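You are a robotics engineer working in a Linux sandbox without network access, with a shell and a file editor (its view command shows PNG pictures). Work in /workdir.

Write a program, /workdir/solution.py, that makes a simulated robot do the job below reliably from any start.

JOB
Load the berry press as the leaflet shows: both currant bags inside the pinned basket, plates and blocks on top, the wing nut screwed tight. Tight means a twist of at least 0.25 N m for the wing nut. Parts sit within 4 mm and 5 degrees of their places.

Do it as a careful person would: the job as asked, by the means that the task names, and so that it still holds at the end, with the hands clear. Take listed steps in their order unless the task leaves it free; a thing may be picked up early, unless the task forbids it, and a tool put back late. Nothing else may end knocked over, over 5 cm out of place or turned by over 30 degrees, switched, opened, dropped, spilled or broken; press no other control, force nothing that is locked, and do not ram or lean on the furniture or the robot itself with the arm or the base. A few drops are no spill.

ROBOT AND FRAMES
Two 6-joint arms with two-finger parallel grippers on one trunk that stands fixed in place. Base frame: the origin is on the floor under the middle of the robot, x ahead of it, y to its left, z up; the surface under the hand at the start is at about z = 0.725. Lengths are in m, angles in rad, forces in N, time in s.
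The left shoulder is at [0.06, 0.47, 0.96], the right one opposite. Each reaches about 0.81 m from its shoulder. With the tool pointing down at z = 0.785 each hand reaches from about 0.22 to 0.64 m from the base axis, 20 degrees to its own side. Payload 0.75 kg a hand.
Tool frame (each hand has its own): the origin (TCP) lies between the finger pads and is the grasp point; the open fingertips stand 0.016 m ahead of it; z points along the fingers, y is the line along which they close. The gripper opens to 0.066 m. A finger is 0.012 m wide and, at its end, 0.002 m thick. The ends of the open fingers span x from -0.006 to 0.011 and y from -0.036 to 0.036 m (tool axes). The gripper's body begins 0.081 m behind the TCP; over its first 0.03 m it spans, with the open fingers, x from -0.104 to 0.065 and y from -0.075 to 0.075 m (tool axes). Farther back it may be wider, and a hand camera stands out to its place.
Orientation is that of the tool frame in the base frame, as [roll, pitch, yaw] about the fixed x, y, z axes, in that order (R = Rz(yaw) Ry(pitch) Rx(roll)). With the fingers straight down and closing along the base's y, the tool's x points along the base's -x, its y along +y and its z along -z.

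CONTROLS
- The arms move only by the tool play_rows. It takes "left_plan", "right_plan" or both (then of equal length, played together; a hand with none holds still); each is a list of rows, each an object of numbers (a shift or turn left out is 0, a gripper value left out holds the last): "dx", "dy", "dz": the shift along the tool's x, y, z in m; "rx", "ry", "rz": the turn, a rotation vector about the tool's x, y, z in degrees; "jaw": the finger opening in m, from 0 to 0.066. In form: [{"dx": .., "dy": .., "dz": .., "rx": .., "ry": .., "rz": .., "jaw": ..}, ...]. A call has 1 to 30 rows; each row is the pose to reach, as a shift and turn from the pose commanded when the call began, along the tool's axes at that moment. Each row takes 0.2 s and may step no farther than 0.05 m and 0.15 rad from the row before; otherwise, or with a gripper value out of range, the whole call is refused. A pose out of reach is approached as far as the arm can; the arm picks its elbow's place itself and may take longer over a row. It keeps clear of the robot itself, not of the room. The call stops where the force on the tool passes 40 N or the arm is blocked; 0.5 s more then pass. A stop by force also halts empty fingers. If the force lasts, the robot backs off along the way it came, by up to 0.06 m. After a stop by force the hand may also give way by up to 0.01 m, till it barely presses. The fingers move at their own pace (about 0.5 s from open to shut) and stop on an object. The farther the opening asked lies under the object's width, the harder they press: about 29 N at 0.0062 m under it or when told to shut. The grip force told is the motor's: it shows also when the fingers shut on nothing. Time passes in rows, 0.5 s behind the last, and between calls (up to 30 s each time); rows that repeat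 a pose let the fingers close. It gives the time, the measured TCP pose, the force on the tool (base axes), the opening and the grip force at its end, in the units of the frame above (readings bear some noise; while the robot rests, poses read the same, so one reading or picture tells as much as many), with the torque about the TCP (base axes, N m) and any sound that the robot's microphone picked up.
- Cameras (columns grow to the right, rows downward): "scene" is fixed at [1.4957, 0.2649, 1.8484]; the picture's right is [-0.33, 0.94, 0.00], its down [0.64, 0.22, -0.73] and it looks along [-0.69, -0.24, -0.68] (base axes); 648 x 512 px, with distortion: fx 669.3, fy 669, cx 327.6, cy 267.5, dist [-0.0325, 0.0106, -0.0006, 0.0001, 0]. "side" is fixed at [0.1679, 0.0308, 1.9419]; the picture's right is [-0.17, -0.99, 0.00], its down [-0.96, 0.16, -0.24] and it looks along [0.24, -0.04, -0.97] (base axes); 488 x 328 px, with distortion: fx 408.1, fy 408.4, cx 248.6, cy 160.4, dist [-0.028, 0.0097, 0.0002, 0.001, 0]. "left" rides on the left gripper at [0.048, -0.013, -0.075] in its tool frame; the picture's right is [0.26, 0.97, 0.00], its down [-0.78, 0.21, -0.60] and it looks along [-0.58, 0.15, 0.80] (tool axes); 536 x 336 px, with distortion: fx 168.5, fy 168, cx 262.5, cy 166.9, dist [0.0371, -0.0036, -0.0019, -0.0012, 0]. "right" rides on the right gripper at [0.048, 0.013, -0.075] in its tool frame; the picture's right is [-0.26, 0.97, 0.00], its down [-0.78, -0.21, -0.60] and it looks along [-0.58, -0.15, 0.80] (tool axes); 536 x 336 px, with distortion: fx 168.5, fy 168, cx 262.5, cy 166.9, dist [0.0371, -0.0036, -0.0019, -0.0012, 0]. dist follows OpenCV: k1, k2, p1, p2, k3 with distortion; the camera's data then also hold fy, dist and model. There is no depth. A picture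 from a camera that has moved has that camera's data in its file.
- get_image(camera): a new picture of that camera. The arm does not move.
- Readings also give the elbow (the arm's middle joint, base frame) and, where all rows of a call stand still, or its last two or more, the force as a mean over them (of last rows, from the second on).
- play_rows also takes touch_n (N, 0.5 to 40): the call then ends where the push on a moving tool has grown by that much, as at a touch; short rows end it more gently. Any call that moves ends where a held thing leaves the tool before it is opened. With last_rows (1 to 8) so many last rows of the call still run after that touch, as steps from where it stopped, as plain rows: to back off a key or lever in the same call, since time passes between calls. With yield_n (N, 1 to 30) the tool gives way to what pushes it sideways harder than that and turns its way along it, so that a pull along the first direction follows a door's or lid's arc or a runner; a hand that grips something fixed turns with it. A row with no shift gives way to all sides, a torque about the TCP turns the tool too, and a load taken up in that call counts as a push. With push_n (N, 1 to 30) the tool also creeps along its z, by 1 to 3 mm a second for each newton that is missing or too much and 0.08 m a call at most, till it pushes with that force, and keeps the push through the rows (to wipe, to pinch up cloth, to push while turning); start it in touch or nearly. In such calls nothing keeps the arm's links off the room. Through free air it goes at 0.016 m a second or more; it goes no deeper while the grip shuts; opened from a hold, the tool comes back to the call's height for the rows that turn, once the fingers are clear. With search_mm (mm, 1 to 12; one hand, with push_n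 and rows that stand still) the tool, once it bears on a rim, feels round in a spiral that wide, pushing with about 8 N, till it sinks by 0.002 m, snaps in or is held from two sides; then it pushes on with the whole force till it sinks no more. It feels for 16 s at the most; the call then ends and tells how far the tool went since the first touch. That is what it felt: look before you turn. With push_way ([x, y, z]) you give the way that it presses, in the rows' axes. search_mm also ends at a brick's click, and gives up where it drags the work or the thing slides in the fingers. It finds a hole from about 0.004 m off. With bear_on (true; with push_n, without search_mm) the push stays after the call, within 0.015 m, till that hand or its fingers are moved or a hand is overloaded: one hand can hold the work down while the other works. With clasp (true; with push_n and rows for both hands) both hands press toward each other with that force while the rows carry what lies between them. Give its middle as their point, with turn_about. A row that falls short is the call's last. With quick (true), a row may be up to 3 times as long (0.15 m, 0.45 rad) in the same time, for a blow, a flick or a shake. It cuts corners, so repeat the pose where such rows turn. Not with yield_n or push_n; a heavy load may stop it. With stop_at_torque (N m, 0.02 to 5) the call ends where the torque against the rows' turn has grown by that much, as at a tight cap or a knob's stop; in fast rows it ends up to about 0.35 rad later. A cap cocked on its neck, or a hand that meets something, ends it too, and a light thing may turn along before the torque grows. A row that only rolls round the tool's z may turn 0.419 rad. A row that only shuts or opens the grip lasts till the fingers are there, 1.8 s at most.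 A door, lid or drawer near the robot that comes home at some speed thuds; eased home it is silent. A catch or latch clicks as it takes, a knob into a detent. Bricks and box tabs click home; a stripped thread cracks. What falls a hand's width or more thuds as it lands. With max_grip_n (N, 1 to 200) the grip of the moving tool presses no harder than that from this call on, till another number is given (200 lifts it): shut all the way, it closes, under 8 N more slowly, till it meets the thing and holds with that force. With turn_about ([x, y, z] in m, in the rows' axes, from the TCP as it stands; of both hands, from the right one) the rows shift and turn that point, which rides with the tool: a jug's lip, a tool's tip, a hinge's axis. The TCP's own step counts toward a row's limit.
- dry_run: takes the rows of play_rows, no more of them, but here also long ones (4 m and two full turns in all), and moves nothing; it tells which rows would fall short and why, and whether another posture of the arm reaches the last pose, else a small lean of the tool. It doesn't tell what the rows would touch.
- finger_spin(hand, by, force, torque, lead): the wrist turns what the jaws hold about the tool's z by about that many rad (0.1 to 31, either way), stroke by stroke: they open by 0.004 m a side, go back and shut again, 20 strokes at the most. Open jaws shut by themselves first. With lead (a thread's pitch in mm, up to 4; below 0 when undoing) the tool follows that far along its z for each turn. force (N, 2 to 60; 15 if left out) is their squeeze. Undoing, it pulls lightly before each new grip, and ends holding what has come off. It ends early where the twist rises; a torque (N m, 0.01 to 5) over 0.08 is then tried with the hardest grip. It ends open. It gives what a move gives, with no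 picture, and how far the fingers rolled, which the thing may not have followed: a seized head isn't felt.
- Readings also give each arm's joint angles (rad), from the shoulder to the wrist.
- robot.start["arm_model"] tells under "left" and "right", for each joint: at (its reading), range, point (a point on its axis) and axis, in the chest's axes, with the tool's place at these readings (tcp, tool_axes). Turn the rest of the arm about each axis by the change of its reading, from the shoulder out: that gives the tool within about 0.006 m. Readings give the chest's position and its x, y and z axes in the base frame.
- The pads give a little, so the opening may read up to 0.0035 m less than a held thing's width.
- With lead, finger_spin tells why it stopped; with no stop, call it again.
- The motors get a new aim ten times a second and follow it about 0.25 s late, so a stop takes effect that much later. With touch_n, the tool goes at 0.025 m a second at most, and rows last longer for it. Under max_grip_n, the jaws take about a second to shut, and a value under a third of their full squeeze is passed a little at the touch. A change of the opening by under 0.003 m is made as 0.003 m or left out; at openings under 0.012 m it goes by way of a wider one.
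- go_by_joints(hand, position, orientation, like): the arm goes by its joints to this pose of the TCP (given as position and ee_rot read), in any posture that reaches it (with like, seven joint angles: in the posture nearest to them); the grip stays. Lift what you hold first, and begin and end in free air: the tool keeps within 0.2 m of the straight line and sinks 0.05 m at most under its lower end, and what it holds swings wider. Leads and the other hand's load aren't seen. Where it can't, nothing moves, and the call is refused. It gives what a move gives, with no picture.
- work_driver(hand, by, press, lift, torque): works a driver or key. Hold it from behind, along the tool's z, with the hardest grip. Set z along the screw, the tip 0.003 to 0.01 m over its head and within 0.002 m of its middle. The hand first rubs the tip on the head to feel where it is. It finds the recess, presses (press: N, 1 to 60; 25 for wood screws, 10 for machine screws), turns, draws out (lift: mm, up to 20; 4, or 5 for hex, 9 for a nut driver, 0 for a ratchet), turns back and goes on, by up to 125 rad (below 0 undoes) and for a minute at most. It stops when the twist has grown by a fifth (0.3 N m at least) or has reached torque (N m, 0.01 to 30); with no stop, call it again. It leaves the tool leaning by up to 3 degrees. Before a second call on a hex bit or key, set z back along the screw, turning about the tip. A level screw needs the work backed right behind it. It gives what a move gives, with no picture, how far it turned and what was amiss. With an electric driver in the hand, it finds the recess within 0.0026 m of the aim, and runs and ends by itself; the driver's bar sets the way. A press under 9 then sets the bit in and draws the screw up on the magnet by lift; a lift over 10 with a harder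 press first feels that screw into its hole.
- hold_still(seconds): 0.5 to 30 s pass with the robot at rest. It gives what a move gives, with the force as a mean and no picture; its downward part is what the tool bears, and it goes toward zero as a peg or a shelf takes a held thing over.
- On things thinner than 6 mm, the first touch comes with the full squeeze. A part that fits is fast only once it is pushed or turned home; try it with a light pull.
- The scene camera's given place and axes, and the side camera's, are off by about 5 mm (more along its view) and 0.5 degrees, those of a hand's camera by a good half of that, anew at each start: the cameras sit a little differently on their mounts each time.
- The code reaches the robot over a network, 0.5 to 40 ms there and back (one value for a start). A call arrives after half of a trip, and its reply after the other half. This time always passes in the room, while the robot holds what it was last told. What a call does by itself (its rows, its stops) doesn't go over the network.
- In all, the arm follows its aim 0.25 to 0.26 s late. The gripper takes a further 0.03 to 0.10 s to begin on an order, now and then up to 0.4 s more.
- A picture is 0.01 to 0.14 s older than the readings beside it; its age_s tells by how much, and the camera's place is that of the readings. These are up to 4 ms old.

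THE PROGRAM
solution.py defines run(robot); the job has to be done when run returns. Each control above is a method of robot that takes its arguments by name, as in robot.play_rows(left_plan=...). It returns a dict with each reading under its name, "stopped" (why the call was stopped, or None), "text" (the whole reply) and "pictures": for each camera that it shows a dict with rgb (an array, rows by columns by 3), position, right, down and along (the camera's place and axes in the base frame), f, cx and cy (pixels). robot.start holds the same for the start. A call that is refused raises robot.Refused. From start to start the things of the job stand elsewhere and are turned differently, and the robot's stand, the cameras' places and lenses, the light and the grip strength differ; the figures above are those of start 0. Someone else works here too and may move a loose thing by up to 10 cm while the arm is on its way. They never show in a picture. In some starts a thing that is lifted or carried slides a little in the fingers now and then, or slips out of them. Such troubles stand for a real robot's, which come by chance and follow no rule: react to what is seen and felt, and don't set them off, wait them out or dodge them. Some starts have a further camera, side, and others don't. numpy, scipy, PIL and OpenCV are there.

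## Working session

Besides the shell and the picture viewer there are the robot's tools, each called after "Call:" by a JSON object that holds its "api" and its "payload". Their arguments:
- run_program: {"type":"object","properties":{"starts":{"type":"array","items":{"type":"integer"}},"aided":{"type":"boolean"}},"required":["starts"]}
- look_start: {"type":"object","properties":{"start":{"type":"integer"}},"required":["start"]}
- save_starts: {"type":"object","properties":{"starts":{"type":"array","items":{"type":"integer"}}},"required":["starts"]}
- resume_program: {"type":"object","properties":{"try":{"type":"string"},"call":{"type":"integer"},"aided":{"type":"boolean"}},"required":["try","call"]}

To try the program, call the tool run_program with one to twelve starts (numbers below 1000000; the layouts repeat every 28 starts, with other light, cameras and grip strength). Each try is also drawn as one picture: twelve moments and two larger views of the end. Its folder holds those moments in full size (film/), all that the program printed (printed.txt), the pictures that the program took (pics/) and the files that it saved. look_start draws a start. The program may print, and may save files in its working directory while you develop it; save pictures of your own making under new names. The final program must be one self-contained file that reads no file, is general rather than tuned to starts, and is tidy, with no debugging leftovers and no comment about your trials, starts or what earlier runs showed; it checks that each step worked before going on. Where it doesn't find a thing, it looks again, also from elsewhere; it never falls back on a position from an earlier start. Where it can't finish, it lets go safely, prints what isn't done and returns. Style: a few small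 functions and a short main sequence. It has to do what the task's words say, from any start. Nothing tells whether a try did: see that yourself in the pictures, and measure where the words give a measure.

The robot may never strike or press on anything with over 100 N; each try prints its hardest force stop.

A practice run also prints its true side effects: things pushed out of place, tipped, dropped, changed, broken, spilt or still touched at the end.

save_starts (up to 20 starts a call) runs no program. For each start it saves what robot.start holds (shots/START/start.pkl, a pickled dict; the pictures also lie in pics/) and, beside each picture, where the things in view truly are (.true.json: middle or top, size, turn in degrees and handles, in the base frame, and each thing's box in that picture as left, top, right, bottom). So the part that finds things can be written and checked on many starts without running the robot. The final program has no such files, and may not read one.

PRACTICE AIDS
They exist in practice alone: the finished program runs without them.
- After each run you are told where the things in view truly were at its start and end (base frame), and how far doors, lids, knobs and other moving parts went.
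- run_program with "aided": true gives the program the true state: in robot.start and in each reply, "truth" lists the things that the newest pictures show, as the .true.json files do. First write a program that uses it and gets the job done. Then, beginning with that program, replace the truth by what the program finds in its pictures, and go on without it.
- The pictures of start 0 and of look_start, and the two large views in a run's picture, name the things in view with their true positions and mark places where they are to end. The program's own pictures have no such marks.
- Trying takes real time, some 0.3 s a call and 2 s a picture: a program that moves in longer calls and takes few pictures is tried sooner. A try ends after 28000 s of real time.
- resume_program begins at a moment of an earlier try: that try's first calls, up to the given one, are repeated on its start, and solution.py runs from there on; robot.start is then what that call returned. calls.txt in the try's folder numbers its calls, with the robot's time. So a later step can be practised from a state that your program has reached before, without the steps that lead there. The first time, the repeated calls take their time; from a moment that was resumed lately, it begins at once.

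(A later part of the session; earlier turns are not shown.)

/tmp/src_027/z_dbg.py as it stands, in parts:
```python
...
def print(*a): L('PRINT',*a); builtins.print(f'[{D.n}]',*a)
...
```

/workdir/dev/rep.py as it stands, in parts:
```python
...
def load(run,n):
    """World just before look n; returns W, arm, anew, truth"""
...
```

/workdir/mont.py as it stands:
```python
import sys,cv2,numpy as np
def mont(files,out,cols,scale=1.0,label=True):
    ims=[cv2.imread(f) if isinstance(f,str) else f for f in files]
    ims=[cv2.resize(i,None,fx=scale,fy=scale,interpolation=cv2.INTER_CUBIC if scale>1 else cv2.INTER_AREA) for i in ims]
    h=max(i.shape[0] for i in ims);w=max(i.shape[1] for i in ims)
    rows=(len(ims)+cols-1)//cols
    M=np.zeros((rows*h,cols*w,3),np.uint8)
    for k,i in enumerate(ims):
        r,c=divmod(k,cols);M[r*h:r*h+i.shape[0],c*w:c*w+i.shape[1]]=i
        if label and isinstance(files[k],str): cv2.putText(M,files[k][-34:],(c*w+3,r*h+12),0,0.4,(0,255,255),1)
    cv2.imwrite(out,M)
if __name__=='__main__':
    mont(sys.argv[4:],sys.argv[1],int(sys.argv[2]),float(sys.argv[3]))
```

```bash
cd /workdir; cat src/h_*.py src/i_*.py src/k_*.py
```

```text
# ---------------------------------------------------------------- finding and carrying

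SURVEY = ((.47, .03), (.27, .06), (.27, .38), (.42, .36), (.56, .38), (.7, .4), (.64, .14))
# The way into a seat, in mm: heights over the seat and distances kept from the spindle. The points in the air
# tell how well to hit them; at those inside the part may catch; trim is how well it should stand in the end.
Way = namedtuple("Way", "over inside trim")
HALF_IN = ((62, 0), (40, 0), (16, 2), (-3, 2), (-2, -1))
WAYS_IN = dict(bag=Way(((90, 14, 6), (28, 3, 3), (13, 1, 1.5)), ((-2, 0),), 2),
               black=Way(((108, 3, 5), (82, 0, 1.5)), HALF_IN, np.inf),
               green=Way(((110, 5, 4), (82, 0, 1.5)), HALF_IN, np.inf),
               pin=Way(((62, 0, 3), (46, 0, 1.2)), ((33, 0), (18, 0), (-3, 0)), np.inf),
               plate=Way(((62, 12, 5), (43, 2, 3), (33, 0, 1.2)), ((21, 0), (9, 0), (-4, 0)), 1.2),
               block=Way(((38, 10, 5), (21, 1, 3), (11, 0, 1.2)), ((-3, 0),), 1),
               nut=Way(((28, 0, 3), (12, 0, 1)), ((-3, 0),), np.inf))
ONTO_TABLE = Way(((30, 0, 9), (10, 0, 6)), ((-2, 0),), np.inf)


def look_at(world, point, distance, arms=None, anew=(), yaw=0.0):
    arm = view_of(world, np.array(point), distance, arms, yaw)
    return arm and world.look(arm, anew)


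def survey(world):
    for arm in world.arms:
        arm.jump(home(arm))
    for arm, (x, y) in product(world.arms, SURVEY):
        look_at(world, (x, y * arm.side, TABLE), .3, [arm])
    search(world, *COUNTS)
    points = np.concatenate([apply(t.T, t.mesh.cloud)[:, :2] for t in world.known() if t.loose])
    world.extent = points.min(0), points.max(0)
    return True


def search(world, *urgent):
    """Looks for missing things where they are suspected, and for the urgent kinds all over the table."""
    spots, seen = [(x + more, y + more, TABLE) for more in (0, .06) for y in (.1, .3, .5, -.1, -.3, -.5)
                   for x in (.25, .37, .49, .61, .73)], []
    while wanted := {t.kind for t in world.missing() if t.loose}:
        hints = [hint for hint in world.hints if hint.kind in wanted and not world.taken(hint.spot)
                 and all(norm(hint.spot - spot) > .03 for spot in seen)]
        if hints and len(seen) < 15:
            seen.append(max(hints, key=attrgetter("weight")).spot)
            look_at(world, seen[-1], .2)
        elif spots and wanted & set(urgent):
            look_at(world, spots.pop(0), .25, yaw=.6 * (-1) ** len(spots))
        else:
            break
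    world.hints = [hint for hint in world.hints if hint.kind in wanted and hint.weight == LAST_SEEN]


def at_hand(world, kind):
    """The things of a kind that are not in their places yet. If none is known, it is searched for."""
    for urgent in ((), (kind,)):
        search(world, *urgent)
        if found := [t for t in world.known(kind) if t not in world.placed.values()]:
            return found
    raise Failure(f"the {kind} is not to be found")


def inspect(world, thing):
    """Looks at a thing from near by, and makes sure of its pose."""
    look_at(world, thing.middle, .11 + thing.mesh.radius, anew=[thing])
    if thing.T is None:
        raise Trouble(f"the {thing.kind} is not where it was")


def take(world, move):
    arm, thing, grasp = move.arm, move.thing, move.grasp
    arm.jaw = min(grasp.width + move.spare, OPEN)
    start = thing.T
    thing.mishaps.append(grasp.tool)  # Until the move has come to a good end.
    travel(world, arm, shift(z=.05) @ start @ grasp.tool)
    for height in (.018, -.0015):
        world.look(arm)
        if thing.T is None or norm(gap(thing.T, start)[:3]) > .012 or thing.loose and (thing.fit or 0) < .55 * GOOD_FIT[thing.kind]:
            raise Trouble(f"the {thing.kind} is not where it was")
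        arm.line(shift(z=height) @ thing.T @ grasp.tool, free=height > 0)
    if norm(gap(arm.true, thing.T @ grasp.tool)[:3]) > .006:
        raise Trouble(f"the fingers did not get round the {thing.kind}")
    arm.grip(0)
    if not -.007 < arm.width - grasp.width < .005 + .007 * grasp.rough:
        raise Trouble(f"the {thing.kind} is not well between the fingers")
    arm.load, arm.in_hand, arm.imprint = thing, inv(arm.true) @ thing.T, None
    world.unseat(thing)


def gauge_pin(world, arm, goal):
    """A pin may swing between the fingers, which shows only at its tip. Looks at that before three backgrounds."""
    degrees, scores = np.arange(-40, 41), 0
    swings = np.array([pose(PAD) @ turn(y=angle * DEG) @ pose(-PAD) for angle in degrees])
    for height in (120, 95, 70):
        travel(world, arm, shift(z=height * MM) @ goal(height) @ inv(arm.in_hand))
        view = world.look(arm)
        scores += tip_scores(view, arm.true @ swings @ arm.in_hand) / 3
    if scores.max() > scores[abs(degrees) < 4].max() + .15:
        arm.in_hand = swings[scores.argmax()] @ arm.in_hand
        arm.load.T = arm.true @ arm.in_hand
        if not options(world, arm.load, [goal(0)], False, [present_grasp(arm)], [arm]):
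            raise Trouble("the pin has swung between the fingers")


def lower(world, arm, goal, way):
    """Leads the load down to its goal, watching it, and wiggles it where it catches. Tells whether it got down."""
    mesh = arm.load.mesh

    def tool(height, out):
        T = shift(z=height * MM) @ goal(height)
        if out:
            away = (apply(T, mesh.middle[None])[0] - world.press.T[:3, 3])[:2]
            T = shift(*away / norm(away) * out * MM) @ T
        return T @ inv(arm.in_hand)

    def miss(*point):
        return (apply(arm.true @ arm.in_hand, mesh.foot) - apply(tool(*point) @ arm.in_hand, mesh.foot)) / MM

    def steer(height, out, tolerance):
        for attempt in range(5):
            if norm(miss(height, out) * [1, 1, .3 * (height > 0)], axis=1).max() < tolerance * (1 + attempt / 4):
                break
            arm.line(tool(height, out), .012, free=height > 0)
            world.look(arm)

    def above():
        return miss(0, 0)[:, 2].mean()

    if norm(miss(0, 0)[:, :2], axis=1).max() > 20:
        travel(world, arm, tool(*way.over[0][:2]))
        world.look(arm)
    for point in [point for point in way.over[:-1] if point[0] < above() + 15] + [way.over[-1]]:
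        steer(*point)
    for height, out in way.inside:
        for reach in (0, 1.5, 2.5, 3.5):
            if reach > 2:
                arm.imprint = None
                steer(above() + 5, out, 1.5)
            arm.follow(straight(arm.true, tool(height, out), .01) + wiggle(tool(height, out), reach), free=False)
            world.look(arm)
            if miss(max(height, 0), out)[:, 2].max() < 4 + (height > 0) + reach / 2:
                break
        else:
            return above() < 6
    steer(-1, 0, way.trim)
    return True


def let_go(world, arm):
    """Opens the fingers as far as there is room, and draws the hand up."""
    thing, terrain = arm.load, Terrain(world, [arm.load])
    arm.load = None
    openings = [o for o in arm.width + MM * np.array([22, 17, 13, 10]) if terrain.room(apply(arm.true, hand_points(o)), .006) > .003]
    arm.grip(max(openings + [arm.width + .006, .014]))
    if thing:
        world.loosen(thing, thing.T, spread(1.5, 2))
    arm.line(shift(z=.05) @ arm.true, free=False)


def carry(world, move):
    """Takes a thing and sets it down, in its seat or on the table."""
    arm, thing, seat = move.arm, move.thing, move.seat
    take(world, move)
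    arm.line(shift(z=.03) @ arm.true)
    world.look(arm)
    goal, way = (partial(seat_pose, world, seat), WAYS_IN[thing.kind]) if seat else (lambda _: move.where, ONTO_TABLE)
    if seat and thing.kind == "pin":
        gauge_pin(world, arm, goal)
    if not lower(world, arm, goal, way):
        raise Trouble(f"the {thing.kind} does not go down into its place")
    if seat:
        world.placed[seat.kind, seat.side] = thing
        world.press.loose = thing.loose = False
    thing.mishaps.pop()
    let_go(world, arm)
    world.look(arm)


def recover(world):
    """After trouble: sets a load that is still held down on the table, and clears the hands."""
    for arm in world.arms:
        thing = arm.load
        if thing and arm.width < EMPTY:
            world.lose(thing, np.r_[arm.true[:2, 3], TABLE])
            arm.load = None
        elif thing:
            spot = stopover(world, thing, [Option(0, arm, present_grasp(arm), None, TIGHT_SPARE)]).where
            if spot is not None:
                lower(world, arm, lambda _: spot, ONTO_TABLE)
        if arm.true[2, 3] < TABLE + .25:
            let_go(world, arm)
        arm.load = None


# ---------------------------------------------------------------- the job

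SNUG, TIGHT = .2, .5  # Readings in N m, with an allowance for the friction in the wrist.
LONGEST_LEAD = .04  # How far the command may run ahead of the soft arm when it pulls.


def look_over(world):
    """Looks at the parts on the press from two sides. Gives, for each one in sight, how well it fits at best."""
    arm, fits = min(world.arms, key=lambda arm: norm((arm.true - world.press.T)[:2, 3])), {}
    for thing in world.placed.values():
        world.loosen(thing, thing.T, spread(1, 1), thing.T @ pose(thing.mesh.middle))
    for yaw in (-.8, .8):
        look_at(world, world.press.T[:3, 3] + [0, 0, .12], .13, [arm], yaw=yaw)
        fits.update({t: max(t.fit, fits.get(t, 0)) for t in world.placed.values() if t.fit is not None})
    return fits


def correction(world):
    """Checks the parts that went in last. Gives the move to seat one anew that sits badly, if it can be taken."""
    fits, latest = look_over(world), max((kind for kind, _ in world.placed), key=list(SIDES).index)
    for side in SIDES[latest]:
        thing = world.placed.get((latest, side))
        if thing in fits and fits[thing] < .05:
            world.lose(thing, thing.middle)
            raise Trouble(f"the {latest} is not in its place")
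        if thing and thing.corrections < 2 and misfit(world, latest, side) > 1:
            move = plan(world, thing, seats(latest, [side]))
            if move.thing:
                print(f"The {latest} sits badly and is taken again.")
                thing.corrections += 1
                return move


def next_move(world):
    """The move that brings the next part into its place, or to where it can be taken there. None if all are in."""
    for kind in SIDES:
        if free := seats(kind, [side for side in SIDES[kind] if (kind, side) not in world.placed]):
            thing = min(at_hand(world, kind), key=lambda t: plan(world, t, free).cost)
            inspect(world, thing)
            move = plan(world, thing, free)
            if move.thing is None:
                raise Trouble(f"no way to bring the {kind} to its place")
            return move


def install(world):
    """One step of loading the press. Tells whether all parts are in."""
    if not world.placed and not fetch_press(world):
        return False
    move = world.placed and correction(world) or next_move(world)
    if move:
        carry(world, move)
    return not move


def fork(arm, nut, yaw, height=0.0):
    """The tool's pose with the open fingers astride the nut's hub, leaning as far as the arm's reach demands."""
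    x, y, _ = nut.T[:3, 3] - arm.shoulder
    lean = max(1 - .55 / norm((x, y)), 0) / arm.hand
    return pose(nut.T[:3, 3] + [0, 0, .02 + height]) @ turn(lean * y, -lean * x) @ turn(z=yaw) @ DOWN @ pose(-PAD)


def twist(arm, nut, yaw, end):
    """Turns the fork from one heading to another, and in small steps once the nut resists. Tells whether it is tight."""
    try:
        arm.follow([fork(arm, nut, a) for a in np.arange(yaw, end, -5 * DEG)], False, stop_at_torque=SNUG)
    except Trouble:
        end += (heading(arm.true @ DOWN) - end + .2) % (2 * np.pi) - .2
    for k, yaw in enumerate(np.arange(end, end - 40 * DEG, -2 * DEG)):
        arm.follow([fork(arm, nut, yaw)], False)
        torque = arm.reply[arm.name + "_ft_torque"][2]
        if torque > TIGHT or torque < SNUG and k > 1 or arm.margin(arm.true) < .05:
            break
    return torque > TIGHT


def screw(world):
    """Turns the nut on by half a turn: the open fingers push its wings round. Tells whether it is tight."""
    nut = world.placed["nut", 0]
    arm = min(world.arms, key=lambda arm: norm((nut.T[:3, 3] - arm.shoulder)[:2]))
    spin, yaw = min(((arm.joints(fork(arm, nut, yaw))[5] + 2.7) % (2 * np.pi) - 2.7, yaw)
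                    for yaw in heading(nut.T) + np.array([0, np.pi]))
    arm.jaw = .05
    travel(world, arm, fork(arm, nut, yaw, .033))
    world.look(arm)
    arm.line(fork(arm, nut, yaw), free=False)
    if arm.true[2, 3] > fork(arm, nut, yaw)[2, 3] + .008:
        nut.T = nut.T @ turn(z=90 * DEG)
        raise Trouble("the fingers did not get down between the nut's wings")
    world.tight = twist(arm, nut, yaw, yaw + spin - 2.4)
    yaw = heading(arm.true @ DOWN)
    nut.T = flat(*nut.T[:2, 3], yaw + 59 * DEG, nut.T[2, 3] - .8 * MM)
    world.loosen(nut, nut.T, spread((0, 0, 1), (0, 0, 3)))
    arm.follow(straight(arm.true, fork(arm, nut, yaw + .5)) + straight(fork(arm, nut, yaw + .5), fork(arm, nut, yaw + .5, .033)), False)
    world.look(arm)
    return world.tight


def persist(world, step, limit):
    """Repeats a step until it tells that it is through, clearing the hands after each trouble."""
    troubles = 0
    for _ in range(limit):
        try:
            if troubles:
                recover(world)
            if step(world):
                return
            troubles = 0
        except (Trouble, world.robot.Refused) as trouble:
            troubles += 1
            if troubles > 7:
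                raise Failure(trouble)
            print("Trying again:", trouble)
    raise Failure(f"the step '{step.__name__}' does not come to an end")


def in_the_way(world, spot):
    """The things that the press would meet on its way to a spot, and points that cover this way."""
    press = world.press
    outline = apply(press.T, press.mesh.cloud[::25])[:, :2]
    swept = np.concatenate([outline + (spot - press.T[:2, 3]) * t for t in np.linspace(.2, 1, 6)])
    tree = cKDTree(swept)
    return [t for t in world.known() if t is not press
            and tree.query(apply(t.T, t.mesh.cloud[::5])[:, :2], distance_upper_bound=.02)[0].min() < .014], swept


def best_spot(world):
    """Where the press should stand for both arms to work on it, weighed against the effort of getting it there."""
    here = world.press.T[:2, 3]

    def cost(spot):
        far = np.array([norm(spot - arm.shoulder[:2]) for arm in world.arms])
        effort = 0
        if spot is not here:
            blockers = in_the_way(world, spot)[0]
            effort = .7 + 4 * norm(spot - here) + sum(1 if t.kind in GRASPS else np.inf for t in blockers)
        return (((far - .58).clip(0) / .045) ** 2).sum() + (max(far.min() - .575, 0) / .02) ** 2 + effort

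    nearest = max(world.extent[0][0] + .065, .37)
    return min([here] + [np.array([nearest + x, y]) for x in np.arange(0, .12, .02) for y in np.arange(-.1, .09, .02)], key=cost)


def drag(world, spot):
    """Pinches the tray's rim and pulls the press along the table."""
    press = world.press
    way = inv(press.T)[:2, :2] @ (spot - press.T[:2, 3])
    angle = np.arctan2(-way[0], way[1]) / DEG
    rim = [(x, y, z, a, ((a - angle) / 8) ** 2) for x, y, z, a, _ in on_arc(98, 43, angle + np.arange(-15, 16, 5), 1)]
    picks = options(world, press, [press.T], True, grasps(4, rim, range(-40, 41, 10), (-16, -8, 0, 8, 16)))
    ahead = shift(*spot - press.T[:2, 3]) @ press.T
    pick = min(picks, key=lambda o: o.cost + posture_cost(o.arm, ahead @ o.grasp.tool), default=None)
    if pick is None:
        raise Trouble("the press is out of reach")
    arm = pick.arm
    take(world, Move(0, press, arm, pick.grasp, pick.spare, None, None))
    goal, arm.load, lead = arm.true, None, 0
    for _ in range(25):
        start, rest = arm.true, spot - world.press.T[:2, 3]
        if norm(rest) < .012 or arm.width < .0005 or arm.margin(start) < 0:
            break
        goal[:2, 3] = start[:2, 3] + rest / norm(rest) * (min(norm(rest), .02) + lead)
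        arm.line(goal, .01, free=False)
        gained = (arm.true - start)[:2, 3]
        if lead == LONGEST_LEAD and norm(gained) < .003:
            break
        lead, press.T = min(norm((goal - arm.true)[:2, 3]), LONGEST_LEAD), shift(*gained) @ press.T
        world.loosen(press, press.T, spread((4, 4, 0), (0, 0, 5)))
        world.look(arm)
    arm.jump(arm.read)
    press.mishaps.pop()
    let_go(world, arm)


def hemmed_in(world, spot):
    """The parts that could not be taken any more once the basket stands at a spot."""
    later, yaw = copy(world), heading(world.press.T)
    later.things = press, black, green = [copy(t) for t in world.things if t.kind in ("press", "black", "green")]
    press.T, black.T, green.T = flat(*spot, yaw), flat(*spot, yaw, FLOOR), flat(*spot, yaw + np.pi, FLOOR)
    return [t for t in world.known("pin", "plate", "block", "nut")
            if norm(t.middle[:2] - spot) < .2 and not options(later, t, [t.T], True)]


def put_aside(world, thing, keep_out):
    inspect(world, thing)
    move = stopover(world, thing, options(world, thing, [thing.T], True), keep_out=keep_out)
    if move.thing is None:
        raise Trouble(f"no room to put the {thing.kind} aside")
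    carry(world, move)


def orient(world):
    """Looks round the press till the spout shows, since the tray looks much the same from six sides."""
    for yaw, (x, y), arm in product((0, 1.2), ((-.1, 0), (0, -.1), (0, .1), (.1, 0)), world.arms):
        view = look_at(world, world.press.middle + [x, y, 0], .22, [arm], yaw=yaw)
        angle = view and world.spout_heading(arm, view)
        if angle is not None:
            world.put(world.press, flat(*world.press.T[:2, 3], angle), ON_TABLE)
            return world.update(arm, view)
    raise Trouble("the spout is not to be seen")


def fetch_press(world):
    """One step toward having the press where both arms reach it. Tells whether it is there."""
    press, = at_hand(world, "press")
    inspect(world, press)
    spot = best_spot(world)
    there = norm(spot - press.T[:2, 3]) < .02
    blockers, swept = in_the_way(world, spot)
    blockers = ([] if there else blockers) + hemmed_in(world, spot)
    if blockers:
        put_aside(world, blockers[0], np.r_[swept, spot + 1.3 * (swept[-len(swept) // 6:] - spot)])
    elif there:
        orient(world)
    else:
        drag(world, spot)
    return there and not blockers


def verify(world):
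    look_over(world)
    for kind, side in world.placed:
        if kind != "nut" and misfit(world, kind, side) > 1.5:
            print(f"Not sure that the {kind} sits well.")
    if world.placed["nut", 0].T[2, 3] > THREAD - 7 * MM:
        print("Not done: the nut is tight, but not down on the blocks.")
    return True


def withdraw(world):
    recover(world)
    for arm in world.arms:
        travel(world, arm, home(arm))
    return True


def run(robot):
    world = World(robot, [Arm(robot, name) for name in ("left", "right")])
    try:
        persist(world, survey, 3)
        persist(world, install, 50)
        persist(world, screw, 24)
        persist(world, verify, 3)
    except Failure as failure:
        left = [kind for kind in SIDES for side in SIDES[kind] if (kind, side) not in world.placed]
        print(f"Not done: {failure}. Still to go in: {', '.join(left) or 'nothing'}. Nut tight: {world.tight}.")
    with suppress(Failure):
        persist(world, withdraw, 3)
```

```bash
cd /workdir; cat src/y_truth.py src/z_dbg.py; cat dev/rep.py; cat dev/t_wide.py; cat dev/ed.py; cat lg; ls dev runs | head -150
```

```text
NAME={'berry press':'press','black-banded basket half':'black','green-banded basket half':'green','currant bag':'bag','pressing plate':'plate','pressing block':'block','locking pin':'pin','wing nut':'nut','pin holder':'holder','leaflet':'leaflet'}
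def true_pose(t):
    k=NAME[t['name']]; yaw=t['yaw']*DEG
    if k=='pin': return flat(*t['centre'][:2],yaw,t['centre'][2])@turn(x=t.get('tilt',0)*DEG)@shift(z=-.031)
    if k=='leaflet': return flat(*t['centre'][:2],yaw+np.pi/2)@shift(x=-.094)
    return flat(*t['centre'][:2],yaw,t['centre'][2]-t['size'][2]/2)@shift(y=-dict(press=-.0095,black=.027,green=.027,plate=.031,bag=.0315).get(k,0))
def true_things(truth):
    if isinstance(truth,dict): truth=truth.get('things',[])
    return [(NAME[t['name']],true_pose(t),t) for t in truth if t['name'] in NAME]
def overlay(view,bodies,z=2,want=None):
    im=cv2.resize((view.rgb[...,::-1]*120).clip(0,255).astype('u1'),None,fx=z,fy=z,interpolation=cv2.INTER_CUBIC)
    r=Render(view,bodies)
    for k in (range(len(bodies)) if want is None else want):
        for u in r.edges(k,3).uv: cv2.circle(im,tuple(int(x) for x in (u+.5)*z),1 if z>2.5 else 0,(0,255,0),-1)
    return im


# ================= development harness (not part of the final program)
import pickle, os, time, json, traceback, builtins
np.set_printoptions(suppress=True,precision=2,linewidth=200)
class D: calls=0; n=0; truth=None; pic=None; t0=time.time(); log=None
def L(*a):
    D.log=D.log or open('log.txt','a'); builtins.print(*a,file=D.log,flush=True)
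def print(*a): L('PRINT',*a); builtins.print(f'[{D.n}]',*a)
class Spy:
    def __init__(s,r): s.r=r; s.start=r.start; s.Refused=r.Refused
    def __getattr__(s,k):
        f=getattr(s.r,k)
        def g(**kw):
            o=f(**kw); D.calls+=1
            if k=='get_image': D.truth=o.get('truth'); D.pic=o['pictures'][kw['camera']]
            elif o.get('stopped'): L('STOP',k,o['stopped'])
            if k=='play_rows': builtins.print(D.calls,D.n,*[np.round(o[h+'_wrist_force']).astype(int) for h in('left','right') if h+'_plan' in kw],file=open('forces.txt','a'))
            if k!='get_image' and any(w in o.get('text','').lower() for w in('thud','click','crack','sound')): L('SOUND',[l for l in o['text'].split('\n') if any(w in l.lower() for w in('thud','click','crack','sound'))])
            return o
        return g
def f6(e): return '('+' '.join(f'{x:.1f}' for x in e/spread(1,1))+')'
def terr(t):
    c=[gap(t.T,P) for k,P,_ in true_things(D.truth or []) if k==t.kind]
    return min(c,key=lambda e:norm(e[:3])) if c else None
_look=World.look
def look(self,arm,anew=()):
    pre=dict(state=freeze(self),arm=arm.name,anew=[self.things.index(t) for t in anew])
    v=_look(self,arm,anew); D.n+=1; os.makedirs('dbg',exist_ok=True)
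    pre.update(pic=D.pic,truth=D.truth); pickle.dump(pre,open(f'dbg/{D.n:03d}.pkl','wb'))
    cv2.imwrite(f'dbg/{D.n:03d}.jpg',overlay(v,self.bodies(arm,self.known()),2)[:620])
    s=' '.join(f"{'*' if t is arm.load else ''}{t.kind[:3]}:{t.fit:.2f}" for t in self.known() if t.fit is not None and (t.clear or t is arm.load or norm((t.middle-arm.true[:3,3])[:2])<.08))
    L(f'{D.n:3d} c{D.calls} {time.time()-D.t0:.0f}s {arm.name[0]}',((arm.true[:3,3]-[0,0,TABLE])*1000).round().astype(int),f'w{arm.width*1000:.1f}',s,
      *(['hand',f6(gap(arm.in_hand,D.hand0))] if arm.load and hasattr(D,'hand0') else []),*(['goal',f6(gap(arm.load.T,D.goal(0)))] if arm.load and getattr(D,'goal',None) else []))
    return v
World.look=look
def freeze(w):
    return dict(P=w.P.copy(),hints=[tuple(h) for h in w.hints],extent=w.extent,placed={k:w.things.index(t) for k,t in w.placed.items()},calls=D.calls,n=D.n,
      things=[{k:copy(v) for k,v in vars(t).items() if k!='mesh'} for t in w.things],
      arms=[{k:(w.things.index(v) if k=='load' and v else copy(v)) for k,v in vars(a).items() if k not in('robot','reply')} for a in w.arms])
def thaw(w,s):
    w.P,w.extent,w.hints=s['P'],s['extent'],[Hint(*h) for h in s['hints']]; w.placed={k:w.things[i] for k,i in s['placed'].items()}
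    for t,d in zip(w.things,s['things']): vars(t).update(d)
    for a,d in zip(w.arms,s['arms']):
        vars(a).update(d); a.load=None if d['load'] is None else w.things[d['load']]
def traced(name,say=None,save=False):
    f=globals().get(name)
    def g(*a,**k):
        if save: pickle.dump(freeze(a[0]),open(f'state_{D.calls}.pkl','wb'))
        L('>>',name,f'c{D.calls}',say(*a,**k) if say else ''); return f(*a,**k)
    g.__name__=name
    if f: globals()[name]=g
def say_move(w,m):
    D.hand0=inv(m.grasp.tool); D.goal=None; t=m.thing.T@m.grasp.tool
    return f"{m.thing.kind} {m.arm.name} cost {m.cost:.1f} seat {m.seat and tuple(m.seat[1:])} contact {apply(m.grasp.tool,PAD[None])[0]*1000} toolz {m.grasp.tool[:3,2].round(2).tolist()} spare {m.spare} rough {m.grasp.rough}"
def say_lower(w,a,goal,way): D.goal=goal; return ''
def report(w):
    P=[T for k,T,_ in true_things(D.truth or []) if k=='press']
    return ' '.join(f'{k[0]}{k[1]}:'+(f6(gap(inv(P[0])@min([T for kk,T,_ in true_things(D.truth) if kk==t.kind],key=lambda T:norm((T-t.T)[:3,3])),inv(w.things[0].T)@t.T)) if P and terr(t) is not None else '')+'est'+f6(gap(inv(w.things[0].T)@t.T,np.eye(4))) for k,t in list(w.placed.items())[-1:])
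traced('gauge_pin'); traced('install',None,True); traced('fetch_press'); traced('orient'); traced('screw',None,True); traced('correction'); traced('take',say_move); traced('lower',say_lower); traced('let_go'); traced('drag',lambda w,s:(s*1000,w.press.T[:2,3]*1000)); traced('recover')
_twist=twist
def twist(arm,nut,yaw,end):
    f=arm.follow
    def g(*a,**k):
        try: f(*a,**k)
        finally: L('   yaw %.0f j6 %.2f'%(heading(arm.true@DOWN)/DEG,arm.joints(arm.read)[5]),'tq',arm.reply[arm.name+'_ft_torque'][2],'z %.1f'%((arm.true[2,3]-nut.T[2,3])*1e3))
    arm.follow=g
    try: return _twist(arm,nut,yaw,end)
    finally: del arm.follow; L('   nut',f6(gap(nut.T,shift(z=TABLE))),[(t['centre'],t['yaw']) for k,T,t in true_things(D.truth or []) if k=='nut'])
_bad=misfit
def misfit(w,kind,side):
    t=w.placed[kind,side]; r=_bad(w,kind,side); P=[T for k,T,_ in true_things(D.truth or []) if k=='press']; tr=[(T,tt) for k,T,tt in true_things(D.truth or []) if k==kind]
    s=''
    if P and tr:
        T,tt=min(tr,key=lambda T:norm(apply(T[0],t.mesh.middle[None])[0]-t.middle)); s='true'+f6(gap(inv(P[0])@T,np.eye(4)))+f" tilt {tt.get('tilt')}"
    L('   seat',kind,side,f'{r:.2f}','est'+f6(gap(inv(w.things[0].T)@t.T,np.eye(4))),s); return r
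_orient=orient
def orient(w):
    _orient(w); L('   press',f6(terr(w.press)) if terr(w.press) is not None else '')
_run,_survey=run,survey
RESUME=None
def survey(w):
    if RESUME:
        s=pickle.load(open(RESUME,'rb')); thaw(w,s); D.calls,D.n=s['calls'],s['n']
        for a in w.arms: a.note(w.robot.start) if a.name+'_position' in w.robot.start else None
    else: _survey(w); L('survey',*[t.kind+f6(terr(t)) for t in w.known() if terr(t) is not None])
    return True
def run(robot):
    try: _run(Spy(robot))
    except Exception: print(traceback.format_exc()[-900:])
    L('END',f'{time.time()-D.t0:.0f}s')
from lib import *
exec(open('/workdir/src/z_dbg.py').read().split('def freeze')[0].split('_look=World.look')[0].replace("def print(*a)","def _p(*a)"))
exec('def freeze'+open('/workdir/src/z_dbg.py').read().split('def freeze')[1].split('def traced')[0])
class Fake: pass
START=pickle.load(open('/workdir/shots/0/start.pkl','rb'))
def load(run,n):
    """World just before look n; returns W, arm, anew, truth"""
    d=pickle.load(open(f'/workdir/runs/{run}/dbg/{n:03d}.pkl','rb'))
    rb=Fake(); rb.start=START; A=[Arm(rb,h) for h in('left','right')]; W=World(rb,A); thaw(W,d['state'])
    arm=[a for a in A if a.name==d['arm']][0]
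    rb.get_image=lambda camera:dict(pictures={camera:d['pic']})
    D.truth=d['truth']
    for a in A:
        if not a.greys and hasattr(a,'grey'): a.greys=list(greys_of(run,a.name))
    return W,arm,[W.things[i] for i in d['anew']],true_things(d['truth'] or [])
def trace_identify(W,TT):
    ident=W.identify
    def identify(*a):
        f=ident(*a)
        if f.T is not None:
            m=apply(f.T,SHAPES[f.kind].middle[None])[0]; d=min([(norm((apply(P,SHAPES[k].middle[None])[0]-m)[:2]),k) for k,P,_ in TT] or [(0,'')])
            print('   id',f.kind,m[:2].round(3),round(f.score,2),round(f.gain),f.whole,'near',d[1],round(d[0]*1000))
        return f
    W.identify=identify
def crop(view,bodies,centre,radius,z=4):
    part=view.window(centre,radius); return overlay(part,bodies,z)
def chain(run,n0,n1,each):
    """replays looks n0..n1 with the present code; load is set as in the recorded states"""
    W,arm,anew,TT=load(run,n0)
    for n in range(n0,n1+1):
        W2,a2,anew,TT=load(run,n); arm=[a for a in W.arms if a.name==a2.name][0]
        arm.read,arm.width,arm.robot=a2.read,a2.width,a2.robot
        if a2.load and not arm.load:
            arm.load=W.things[W2.things.index(a2.load)]; each('grip',W,arm,a2,TT)
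        if not a2.load and arm.load: W.loosen(arm.load,arm.load.T,spread(1.5,2)); arm.load=None
        v=W.look(arm,[W.things[W2.things.index(t)] for t in anew]); each(n,W,arm,v,TT)
def truth_of(t,TT):
    c=[(T,tt) for k,T,tt in TT if k==t.kind]
    return min(c,key=lambda T:norm((T[0]-t.T)[:3,3])) if c else (None,None)

_G={}
def greys_of(run,name):
    if (run,name) not in _G:
        G=[]
        for n in (range(1,8) if name=='left' else range(8,15)):
            d=pickle.load(open(f'/workdir/runs/{run}/dbg/{n:03d}.pkl','rb')); G.append(View(d['pic'],G).grey)
        _G[run,name]=G*3
    return _G[run,name]
from rep import *
import sys
OFF=dict(black=(0,.027,.05),green=(0,.027,.05),bag=(0,.0315,.036),plate=(0,.031,.0167),block=(0,0,.012),nut=(0,0,.0197),pin=(0,0,.031))
rows=pickle.load(open('/tmp/held.pkl','rb')); rg=np.random.default_rng(0)
rows=[r for r in rows if r['moved'] and r['kind']!='pin']
sel=[]; cnt={}
for r in rows:
    key=(r['run'],r['kind'],r['n']//25); bad=r['fit']<dict(plate=.2,block=.2).get(r['kind'],.28) or abs(r['dt'])>4
    if bad and cnt.get(key,0)<2: cnt[key]=cnt.get(key,0)+1; sel.append(r)
    elif not bad and rg.random()<.12: sel.append(r)
part=int(sys.argv[1]); sel=sel[part::2]; print(len(sel),flush=True)
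def err(T,kind,TT):
    c=apply(T,np.array([OFF[kind]]))[0]; tt=min([tt for k,_,tt in TT if k==kind],key=lambda tt:norm(tt['centre']-c))
    return np.r_[(c-tt['centre'])*1e3,tt.get('tilt',0)-np.arccos(T[2,2].clip(-1,1))/DEG,(tt['yaw']-heading(T)/DEG+90)%180-90]
out=[]
for r in sel:
    W,arm,anew,TT=load(r['run'],r['n']); t=arm.load; before=arm.in_hand.copy(); t0=time.time(); v=W.look(arm); t1=time.time()
    others=W.bodies(arm,[x for x in W.known() if x is not t and norm((x.middle-t.middle)[:2])<.15]); P=arm.true@pose(PAD)
    C=[]
    for a in range(-28,29,7):
        S=P@turn(y=a*DEG)@inv(P)@arm.true@before
        S=nudge(S,lever(S[:3,3],P[:3,3])@Render(v,[(t.mesh,S)]+others).search([0],spread(3,3),P[:3,3],300))
        T,s=fit(v,t.mesh,S,spread(2,2.5),others); C.append((s,a,T,gap(inv(P)@T@inv(before)@pose(PAD),np.eye(4))/spread(1,1),err(T,t.kind,TT)))
    out.append((r,t.fit,err(t.T,t.kind,TT),C)); b=max(C,key=lambda c:c[0])
    print(r['run'][-3:],r['n'],r['kind'],'F' if r['first'] else ' ',f'{t.fit or 0:.2f}',err(t.T,t.kind,TT).round().astype(int),'| wide',f'{b[0]:.2f}',b[1],b[4].round().astype(int),'slide',b[3].round().astype(int),f'{time.time()-t1:.1f}s',flush=True)
pickle.dump(out,open(f'/tmp/wide{part}.pkl','wb'))
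def sub(f,a,b,cnt=1):
    f=f if '/' in f else __import__('glob').glob('/workdir/src/'+f+'_*.py')[0]
    s=open(f).read(); assert a in s,(f,a); open(f,'w').write(s.replace(a,b,cnt))
def between(f,a,b,new):
    f=f if '/' in f else __import__('glob').glob('/workdir/src/'+f+'_*.py')[0]
    s=open(f).read(); i=s.index(a); j=s.index(b,i) if b else len(s); open(f,'w').write(s[:i]+new+s[j:])
#!/bin/bash
# lg RUN FROM TO : compact log between look numbers
awk -v a=$2 -v b=$3 '/^ *[0-9]+ c[0-9]/{n=$1} n>=a && n<=b' /workdir/runs/$1/log.txt | sed -E 's/ c[0-9]+ [0-9]+s//; s/  +/ /g; s/0\.([0-9][0-9])( |$)/.\1\2/g' | { if [ -z "$4" ]; then sed -E 's/ (pre|bla|gre|bag|pla|blo|nut|pin|hol|lea):\.?[0-9.]+//g'; else cat; fi; } | cut -c1-${W:-170}
dev:
ba.py
ba_finger.py
cmp.py
cols.py
ed.py
err.py
errs.pkl
fin.py
inhand.py
init_views.py
inst.pkl
lay.py
lib.py
m.py
models0.py
moved.py
params.json
pins.py
plot.py
rep.py
show.py
slides.py
slips.py
sr.py
sr2.py
t1.py
t2.py
t3.py
t_bias.py
t_det.py
t_err.py
t_err2.py
t_fit.py
t_grey0.py
t_half.py
t_inh.py
t_lag.py
t_pin.py
t_pinf.py
t_plan.py
t_rel.py
t_route.py
t_route2.py
t_seq.py
t_set.py
t_sp.py
t_sp2.py
t_tip.py
t_tip2.py
t_wide.py
t_x.py
views.pkl
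vis0.py

runs:
002_start1
004_start1
005_start1
005_start5
006_start9
007_start8
009_start12
009_start22
010_start1
010_start12
011_start1
012_start1
014_start0
014_start15
014_start17
014_start21
014_start26
014_start7
015_start21
016_start21
017_start21
018_start21
019_start21
020_start10
020_start49
021_start112
021_start113
021_start114
021_start115
021_start116
021_start117
021_start118
021_start119
022_start120
022_start121
022_start122
022_start123
022_start124
022_start125
022_start126
022_start127
022_start128
022_start129
022_start130
022_start131
023_start132
023_start133
023_start134
023_start135
023_start136
023_start137
023_start138
023_start139
023_start140
023_start141
023_start142
023_start143
024_start144
024_start145
024_start146
024_start147
024_start148
024_start149
024_start150
024_start151
024_start152
024_start153
024_start154
024_start155
025_start148
026_start144
026_start148
026_start156
026_start157
026_start158
026_start159
026_start162
026_start163
026_start164
026_start165
026_start166
026_start167
027_start168
027_start169
027_start170
027_start171
027_start172
027_start173
027_start174
027_start175
027_start176
027_start177
027_start178
027_start179
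```

```bash
cd /workdir; cat > dev/t_wide2.py <<'E'
from lib import *
import pickle
out=pickle.load(open('/tmp/wide0.pkl','rb'))+pickle.load(open('/tmp/wide1.pkl','rb'))
print(len(out))
def bad(e,kind):
    return norm(e[:3])/4+abs(e[3])/5+abs(e[4])/4
for kind in ('bag','black','green','plate','block','nut'):
    rows=[o for o in out if o[0]['kind']==kind]
    if not rows: continue
    print(kind,len(rows),'ekf',np.mean([bad(o[2],kind) for o in rows]).round(2))
    for pen in (0,.003,.006,.01,.015):
      s=''
      for gain in (1,1.15,1.3,1.5,2):
        E=[]
        for r,f,e,C in rows:
            sc=[c[0]*np.exp(-pen*abs(c[3][4])) for c in C]
            b=C[int(np.argmax(sc))]
            E.append(bad(b[4],kind) if max(sc)>gain*(f or 0) else bad(e,kind))
        s+=f' {np.mean(E):.2f}'
      print('   pen',pen,s)
E
./py dev/t_wide2.py; cat dev/t_set.py
```

```text
133
bag 48 ekf 4.16
   pen 0  4.43 4.15 4.00 3.85 4.17
   pen 0.003  4.12 3.95 3.85 3.91 4.17
   pen 0.006  4.04 3.87 3.79 3.88 4.14
   pen 0.01  4.01 3.83 3.83 4.00 4.17
   pen 0.015  4.19 4.02 3.97 4.11 4.17
black 21 ekf 4.54
   pen 0  2.87 2.93 2.98 2.98 3.39
   pen 0.003  3.18 3.24 3.29 3.35 3.70
   pen 0.006  3.18 3.24 3.29 3.35 3.70
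   pen 0.01  3.05 3.11 3.17 3.52 3.70
   pen 0.015  3.34 3.40 3.51 3.61 3.90
green 17 ekf 1.23
   pen 0  1.52 1.52 1.19 1.23 1.23
   pen 0.003  1.55 1.52 1.19 1.23 1.23
   pen 0.006  1.56 1.52 1.19 1.23 1.23
   pen 0.01  1.56 1.19 1.19 1.23 1.23
   pen 0.015  1.24 1.19 1.19 1.23 1.23
plate 21 ekf 1.3
   pen 0  2.42 1.79 1.75 1.30 1.30
   pen 0.003  2.39 1.79 1.30 1.30 1.30
   pen 0.006  1.91 1.34 1.30 1.30 1.30
   pen 0.01  1.49 1.31 1.30 1.30 1.30
   pen 0.015  1.47 1.31 1.30 1.30 1.30
block 22 ekf 4.86
   pen 0  3.96 3.66 3.61 3.61 4.60
   pen 0.003  3.77 3.66 3.61 3.61 4.60
   pen 0.006  3.74 3.58 3.61 4.03 4.60
   pen 0.01  3.92 3.77 4.03 4.28 4.60
   pen 0.015  4.28 4.14 4.13 4.52 4.60
nut 4 ekf 1.37
   pen 0  1.23 1.22 1.37 1.37 1.37
   pen 0.003  1.23 1.22 1.37 1.37 1.37
   pen 0.006  1.23 1.22 1.37 1.37 1.37
   pen 0.01  1.23 1.22 1.37 1.37 1.37
   pen 0.015  1.23 1.22 1.37 1.37 1.37
"""lists looks with a load: run, n, kind, first, fit, errors (from logs and next state)"""
from pins import *
OFF=dict(black=(0,.027,.05),green=(0,.027,.05),bag=(0,.0315,.036),plate=(0,.031,.0167),block=(0,0,.012),nut=(0,0,.0197),pin=(0,0,.031))
import glob,re
rows=[]
for run in sorted(glob.glob('runs/02[1-7]_*')):
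    first=True; lasthand=None
    for l in open(run+'/log.txt'):
        if l.startswith('>> take'): first=True; lasthand=None
        m=re.match(r' *(\d+) c\d+.*\*(\w+):([\d.]+).*hand \(([^)]*)\)',l)
        if not m: continue
        n=int(m[1]); hand=np.array(m[4].split(),float); moved=lasthand is None or abs(hand-lasthand).max()>.25; lasthand=hand
        try: d=pickle.load(open(f'{run}/dbg/{n+1:03d}.pkl','rb'))['state']; TT=true_things(pickle.load(open(f'{run}/dbg/{n:03d}.pkl','rb'))['truth'])
        except FileNotFoundError: continue
        a=[a for a in d['arms'] if a['load'] is not None]
        if not a: continue
        t=d['things'][a[0]['load']]; kind=t['kind']; T=t['T']; c=apply(T,np.array([OFF[kind]]))[0]
        cand=[tt for k,_,tt in TT if k==kind]
        if not cand: continue
        tt=min(cand,key=lambda tt:norm(tt['centre']-c)); e=c-tt['centre']
        dt=tt.get('tilt',0)-np.arccos(T[2,2].clip(-1,1))/DEG
        rows.append(dict(run=run[5:],n=n,kind=kind,first=first,moved=moved,fit=float(m[3]),e=e*1e3,dt=dt)); first=False
pickle.dump(rows,open('/tmp/held.pkl','wb'))
for kind in OFF:
    R=[r for r in rows if r['kind']==kind]; F=[r for r in R if r['first']]
    print(kind,len(R),'first',len(F),np.percentile([r['fit'] for r in F],[0,2,10,50,90]),'all',np.percentile([r['fit'] for r in R],[0,2,10,50,90]),'moved',sum(r['moved'] for r in R))
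    print('    bad tilt first',[(r['run'][-3:],r['n'],r['fit'],round(r['dt'])) for r in F if abs(r['dt'])>(3 if kind!='pin' else 8)])
    print('    low first',[(r['run'][-3:],r['n'],r['fit'],round(r['dt']),r['e'].round().astype(int).tolist()) for r in sorted(F,key=lambda r:r['fit'])[:6]])
```

```bash
cd /workdir; grep -n "take black" runs/027_start168/log.txt; W=200 ./lg 027_start168 38 75 full | head -70
```

```text
 38 r [434 -32 55] w5.0 
 39 r [413 -19 56] w5.0 
 40 r [405 -12 56] w5.0 
 41 r [402 -5 56] w5.0 
 42 r [401 -2 56] w5.0 
 43 r [396 6 56] w5.0 
 44 r [392 14 55] w5.4 
 45 r [382 26 55] w5.8 
 46 r [379 30 55] w5.4 
>> let_go c111 
>> install c113 
>> fetch_press c113 
 47 r [422 -52 285] w65.9 pre:.58 bag:.66 pla:.71 pin:.35
>> drag c115 (array([425.56, -20. ]), array([449.42, -35.94]))
>> take c115 press left cost 0.0 seat None contact [-56.93 79.77 43. ] toolz [0.0, 0.0, -1.0] spare 0.016 rough False
 48 l [370 22 106] w20.5 
 49 l [370 22 73] w20.5 
 50 l [361 30 52] w4.3 
 51 l [349 40 53] w4.3 
>> let_go c128 
>> install c130 
>> fetch_press c130 
 52 r [400 -35 283] w65.9 pre:.58 bag:.68 blo:.75 pin:.36
>> orient c134 
 53 l [301 -16 254] w65.9 pre:.56 blo:.77 pin:.44
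 press (0.1 -1.0 0.5 -0.0 0.0 -0.3)
 54 r [ 540 -241 206] w65.9 bag:.70 pla:.60
>> take c140 bag right cost 1.7 seat (0, 0) contact [18. 29.53 58. ] toolz [-0.34, 0.03, -0.94] spare 0.016 rough False
 55 r [ 512 -243 118] w59.0 bag:.58 pla:.64 blo:.66
 56 r [ 511 -242 87] w59.0 bag:.44 blo:.61
 57 r [ 509 -244 92] w42.5 *bag:.45 blo:.55 hand (-2.3 0.2 -1.5 0.2 -1.5 -0.3)
>> lower c148 
 58 r [469 -42 186] w42.5 pre:.55 *bag:.46 hand (-2.3 0.2 -1.5 0.2 -1.5 -0.3) goal (13.0 -3.3 84.6 -0.4 -0.1 0.3)
 59 r [459 -42 126] w42.5 pre:.49 *bag:.44 hand (-2.3 0.2 -1.5 0.2 -1.5 -0.3) goal (2.6 -3.0 24.4 -0.2 0.0 -0.1)
 60 r [458 -41 112] w42.5 pre:.45 *bag:.44 hand (-2.3 0.2 -1.5 0.2 -1.5 -0.3) goal (1.3 -2.5 10.6 -0.0 0.1 -0.1)
 61 r [457 -40 111] w42.5 pre:.46 *bag:.45 hand (-2.3 0.2 -1.5 0.2 -1.5 -0.3) goal (0.2 -1.2 10.1 -0.1 0.2 -0.1)
 62 r [457 -38 103] w42.5 pre:.43 *bag:.39 hand (-2.3 0.2 -1.5 0.2 -1.5 -0.3) goal (0.8 0.9 1.4 0.3 -0.4 0.1)
>> let_go c159 
 63 r [457 -37 152] w48.6 pre:.51 bag:.64
>> install c162 
>> correction c162 
 64 r [412 -46 248] w65.5 pre:.48 bla:.55 bag:.50
 65 r [420 -25 254] w65.5 pre:.53 bag:.53 pin:.29
 seat bag 0 .32 est(-0.9 0.4 34.3 0.3 0.8 -0.6) true(-0.8 0.3 34.5 0.0 0.0 0.0) tilt 0
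 66 r [ 631 -375 205] w65.5 bag:.62
>> take c169 bag right cost 1.9 seat (1, 0) contact [-24. 28.38 58. ] toolz [0.34, 0.04, -0.94] spare 0.016 rough False
 67 r [ 624 -367 120] w58.7 bag:.49
 68 r [ 626 -366 89] w58.7 bag:.41
 69 r [ 625 -365 91] w41.4 *bag:.42 hand (-1.3 -0.9 -2.4 0.2 -0.2 0.1)
>> lower c177 
 70 r [382 -34 189] w41.4 pre:.48 bag:.45 *bag:.37 hand (-1.3 -0.9 -2.4 0.2 -0.2 0.1) goal (-13.9 2.2 88.5 -0.2 -0.1 0.2)
 71 r [393 -37 127] w41.4 pre:.42 bag:.33 *bag:.35 hand (-1.3 -0.9 -2.4 0.2 -0.2 0.1) goal (-2.8 -0.8 26.6 -0.3 -0.4 0.1)
 72 r [395 -37 112] w41.4 pre:.37 bag:.27 *bag:.33 hand (-1.3 -0.9 -2.4 0.2 -0.2 0.1) goal (-0.9 -1.0 11.2 -0.2 0.1 -0.1)
 73 r [396 -36 102] w41.4 pre:.37 bag:.31 *bag:.34 hand (-1.3 -0.9 -2.4 0.2 -0.2 0.1) goal (0.4 0.5 1.5 0.4 -0.2 0.0)
>> let_go c186 
 74 r [396 -35 154] w47.5 pre:.46 bag:.36 bag:.50
>> install c189 
>> correction c189 
 75 r [411 -46 248] w65.9 pre:.44 bla:.53 bag:.45 bag:.39
```

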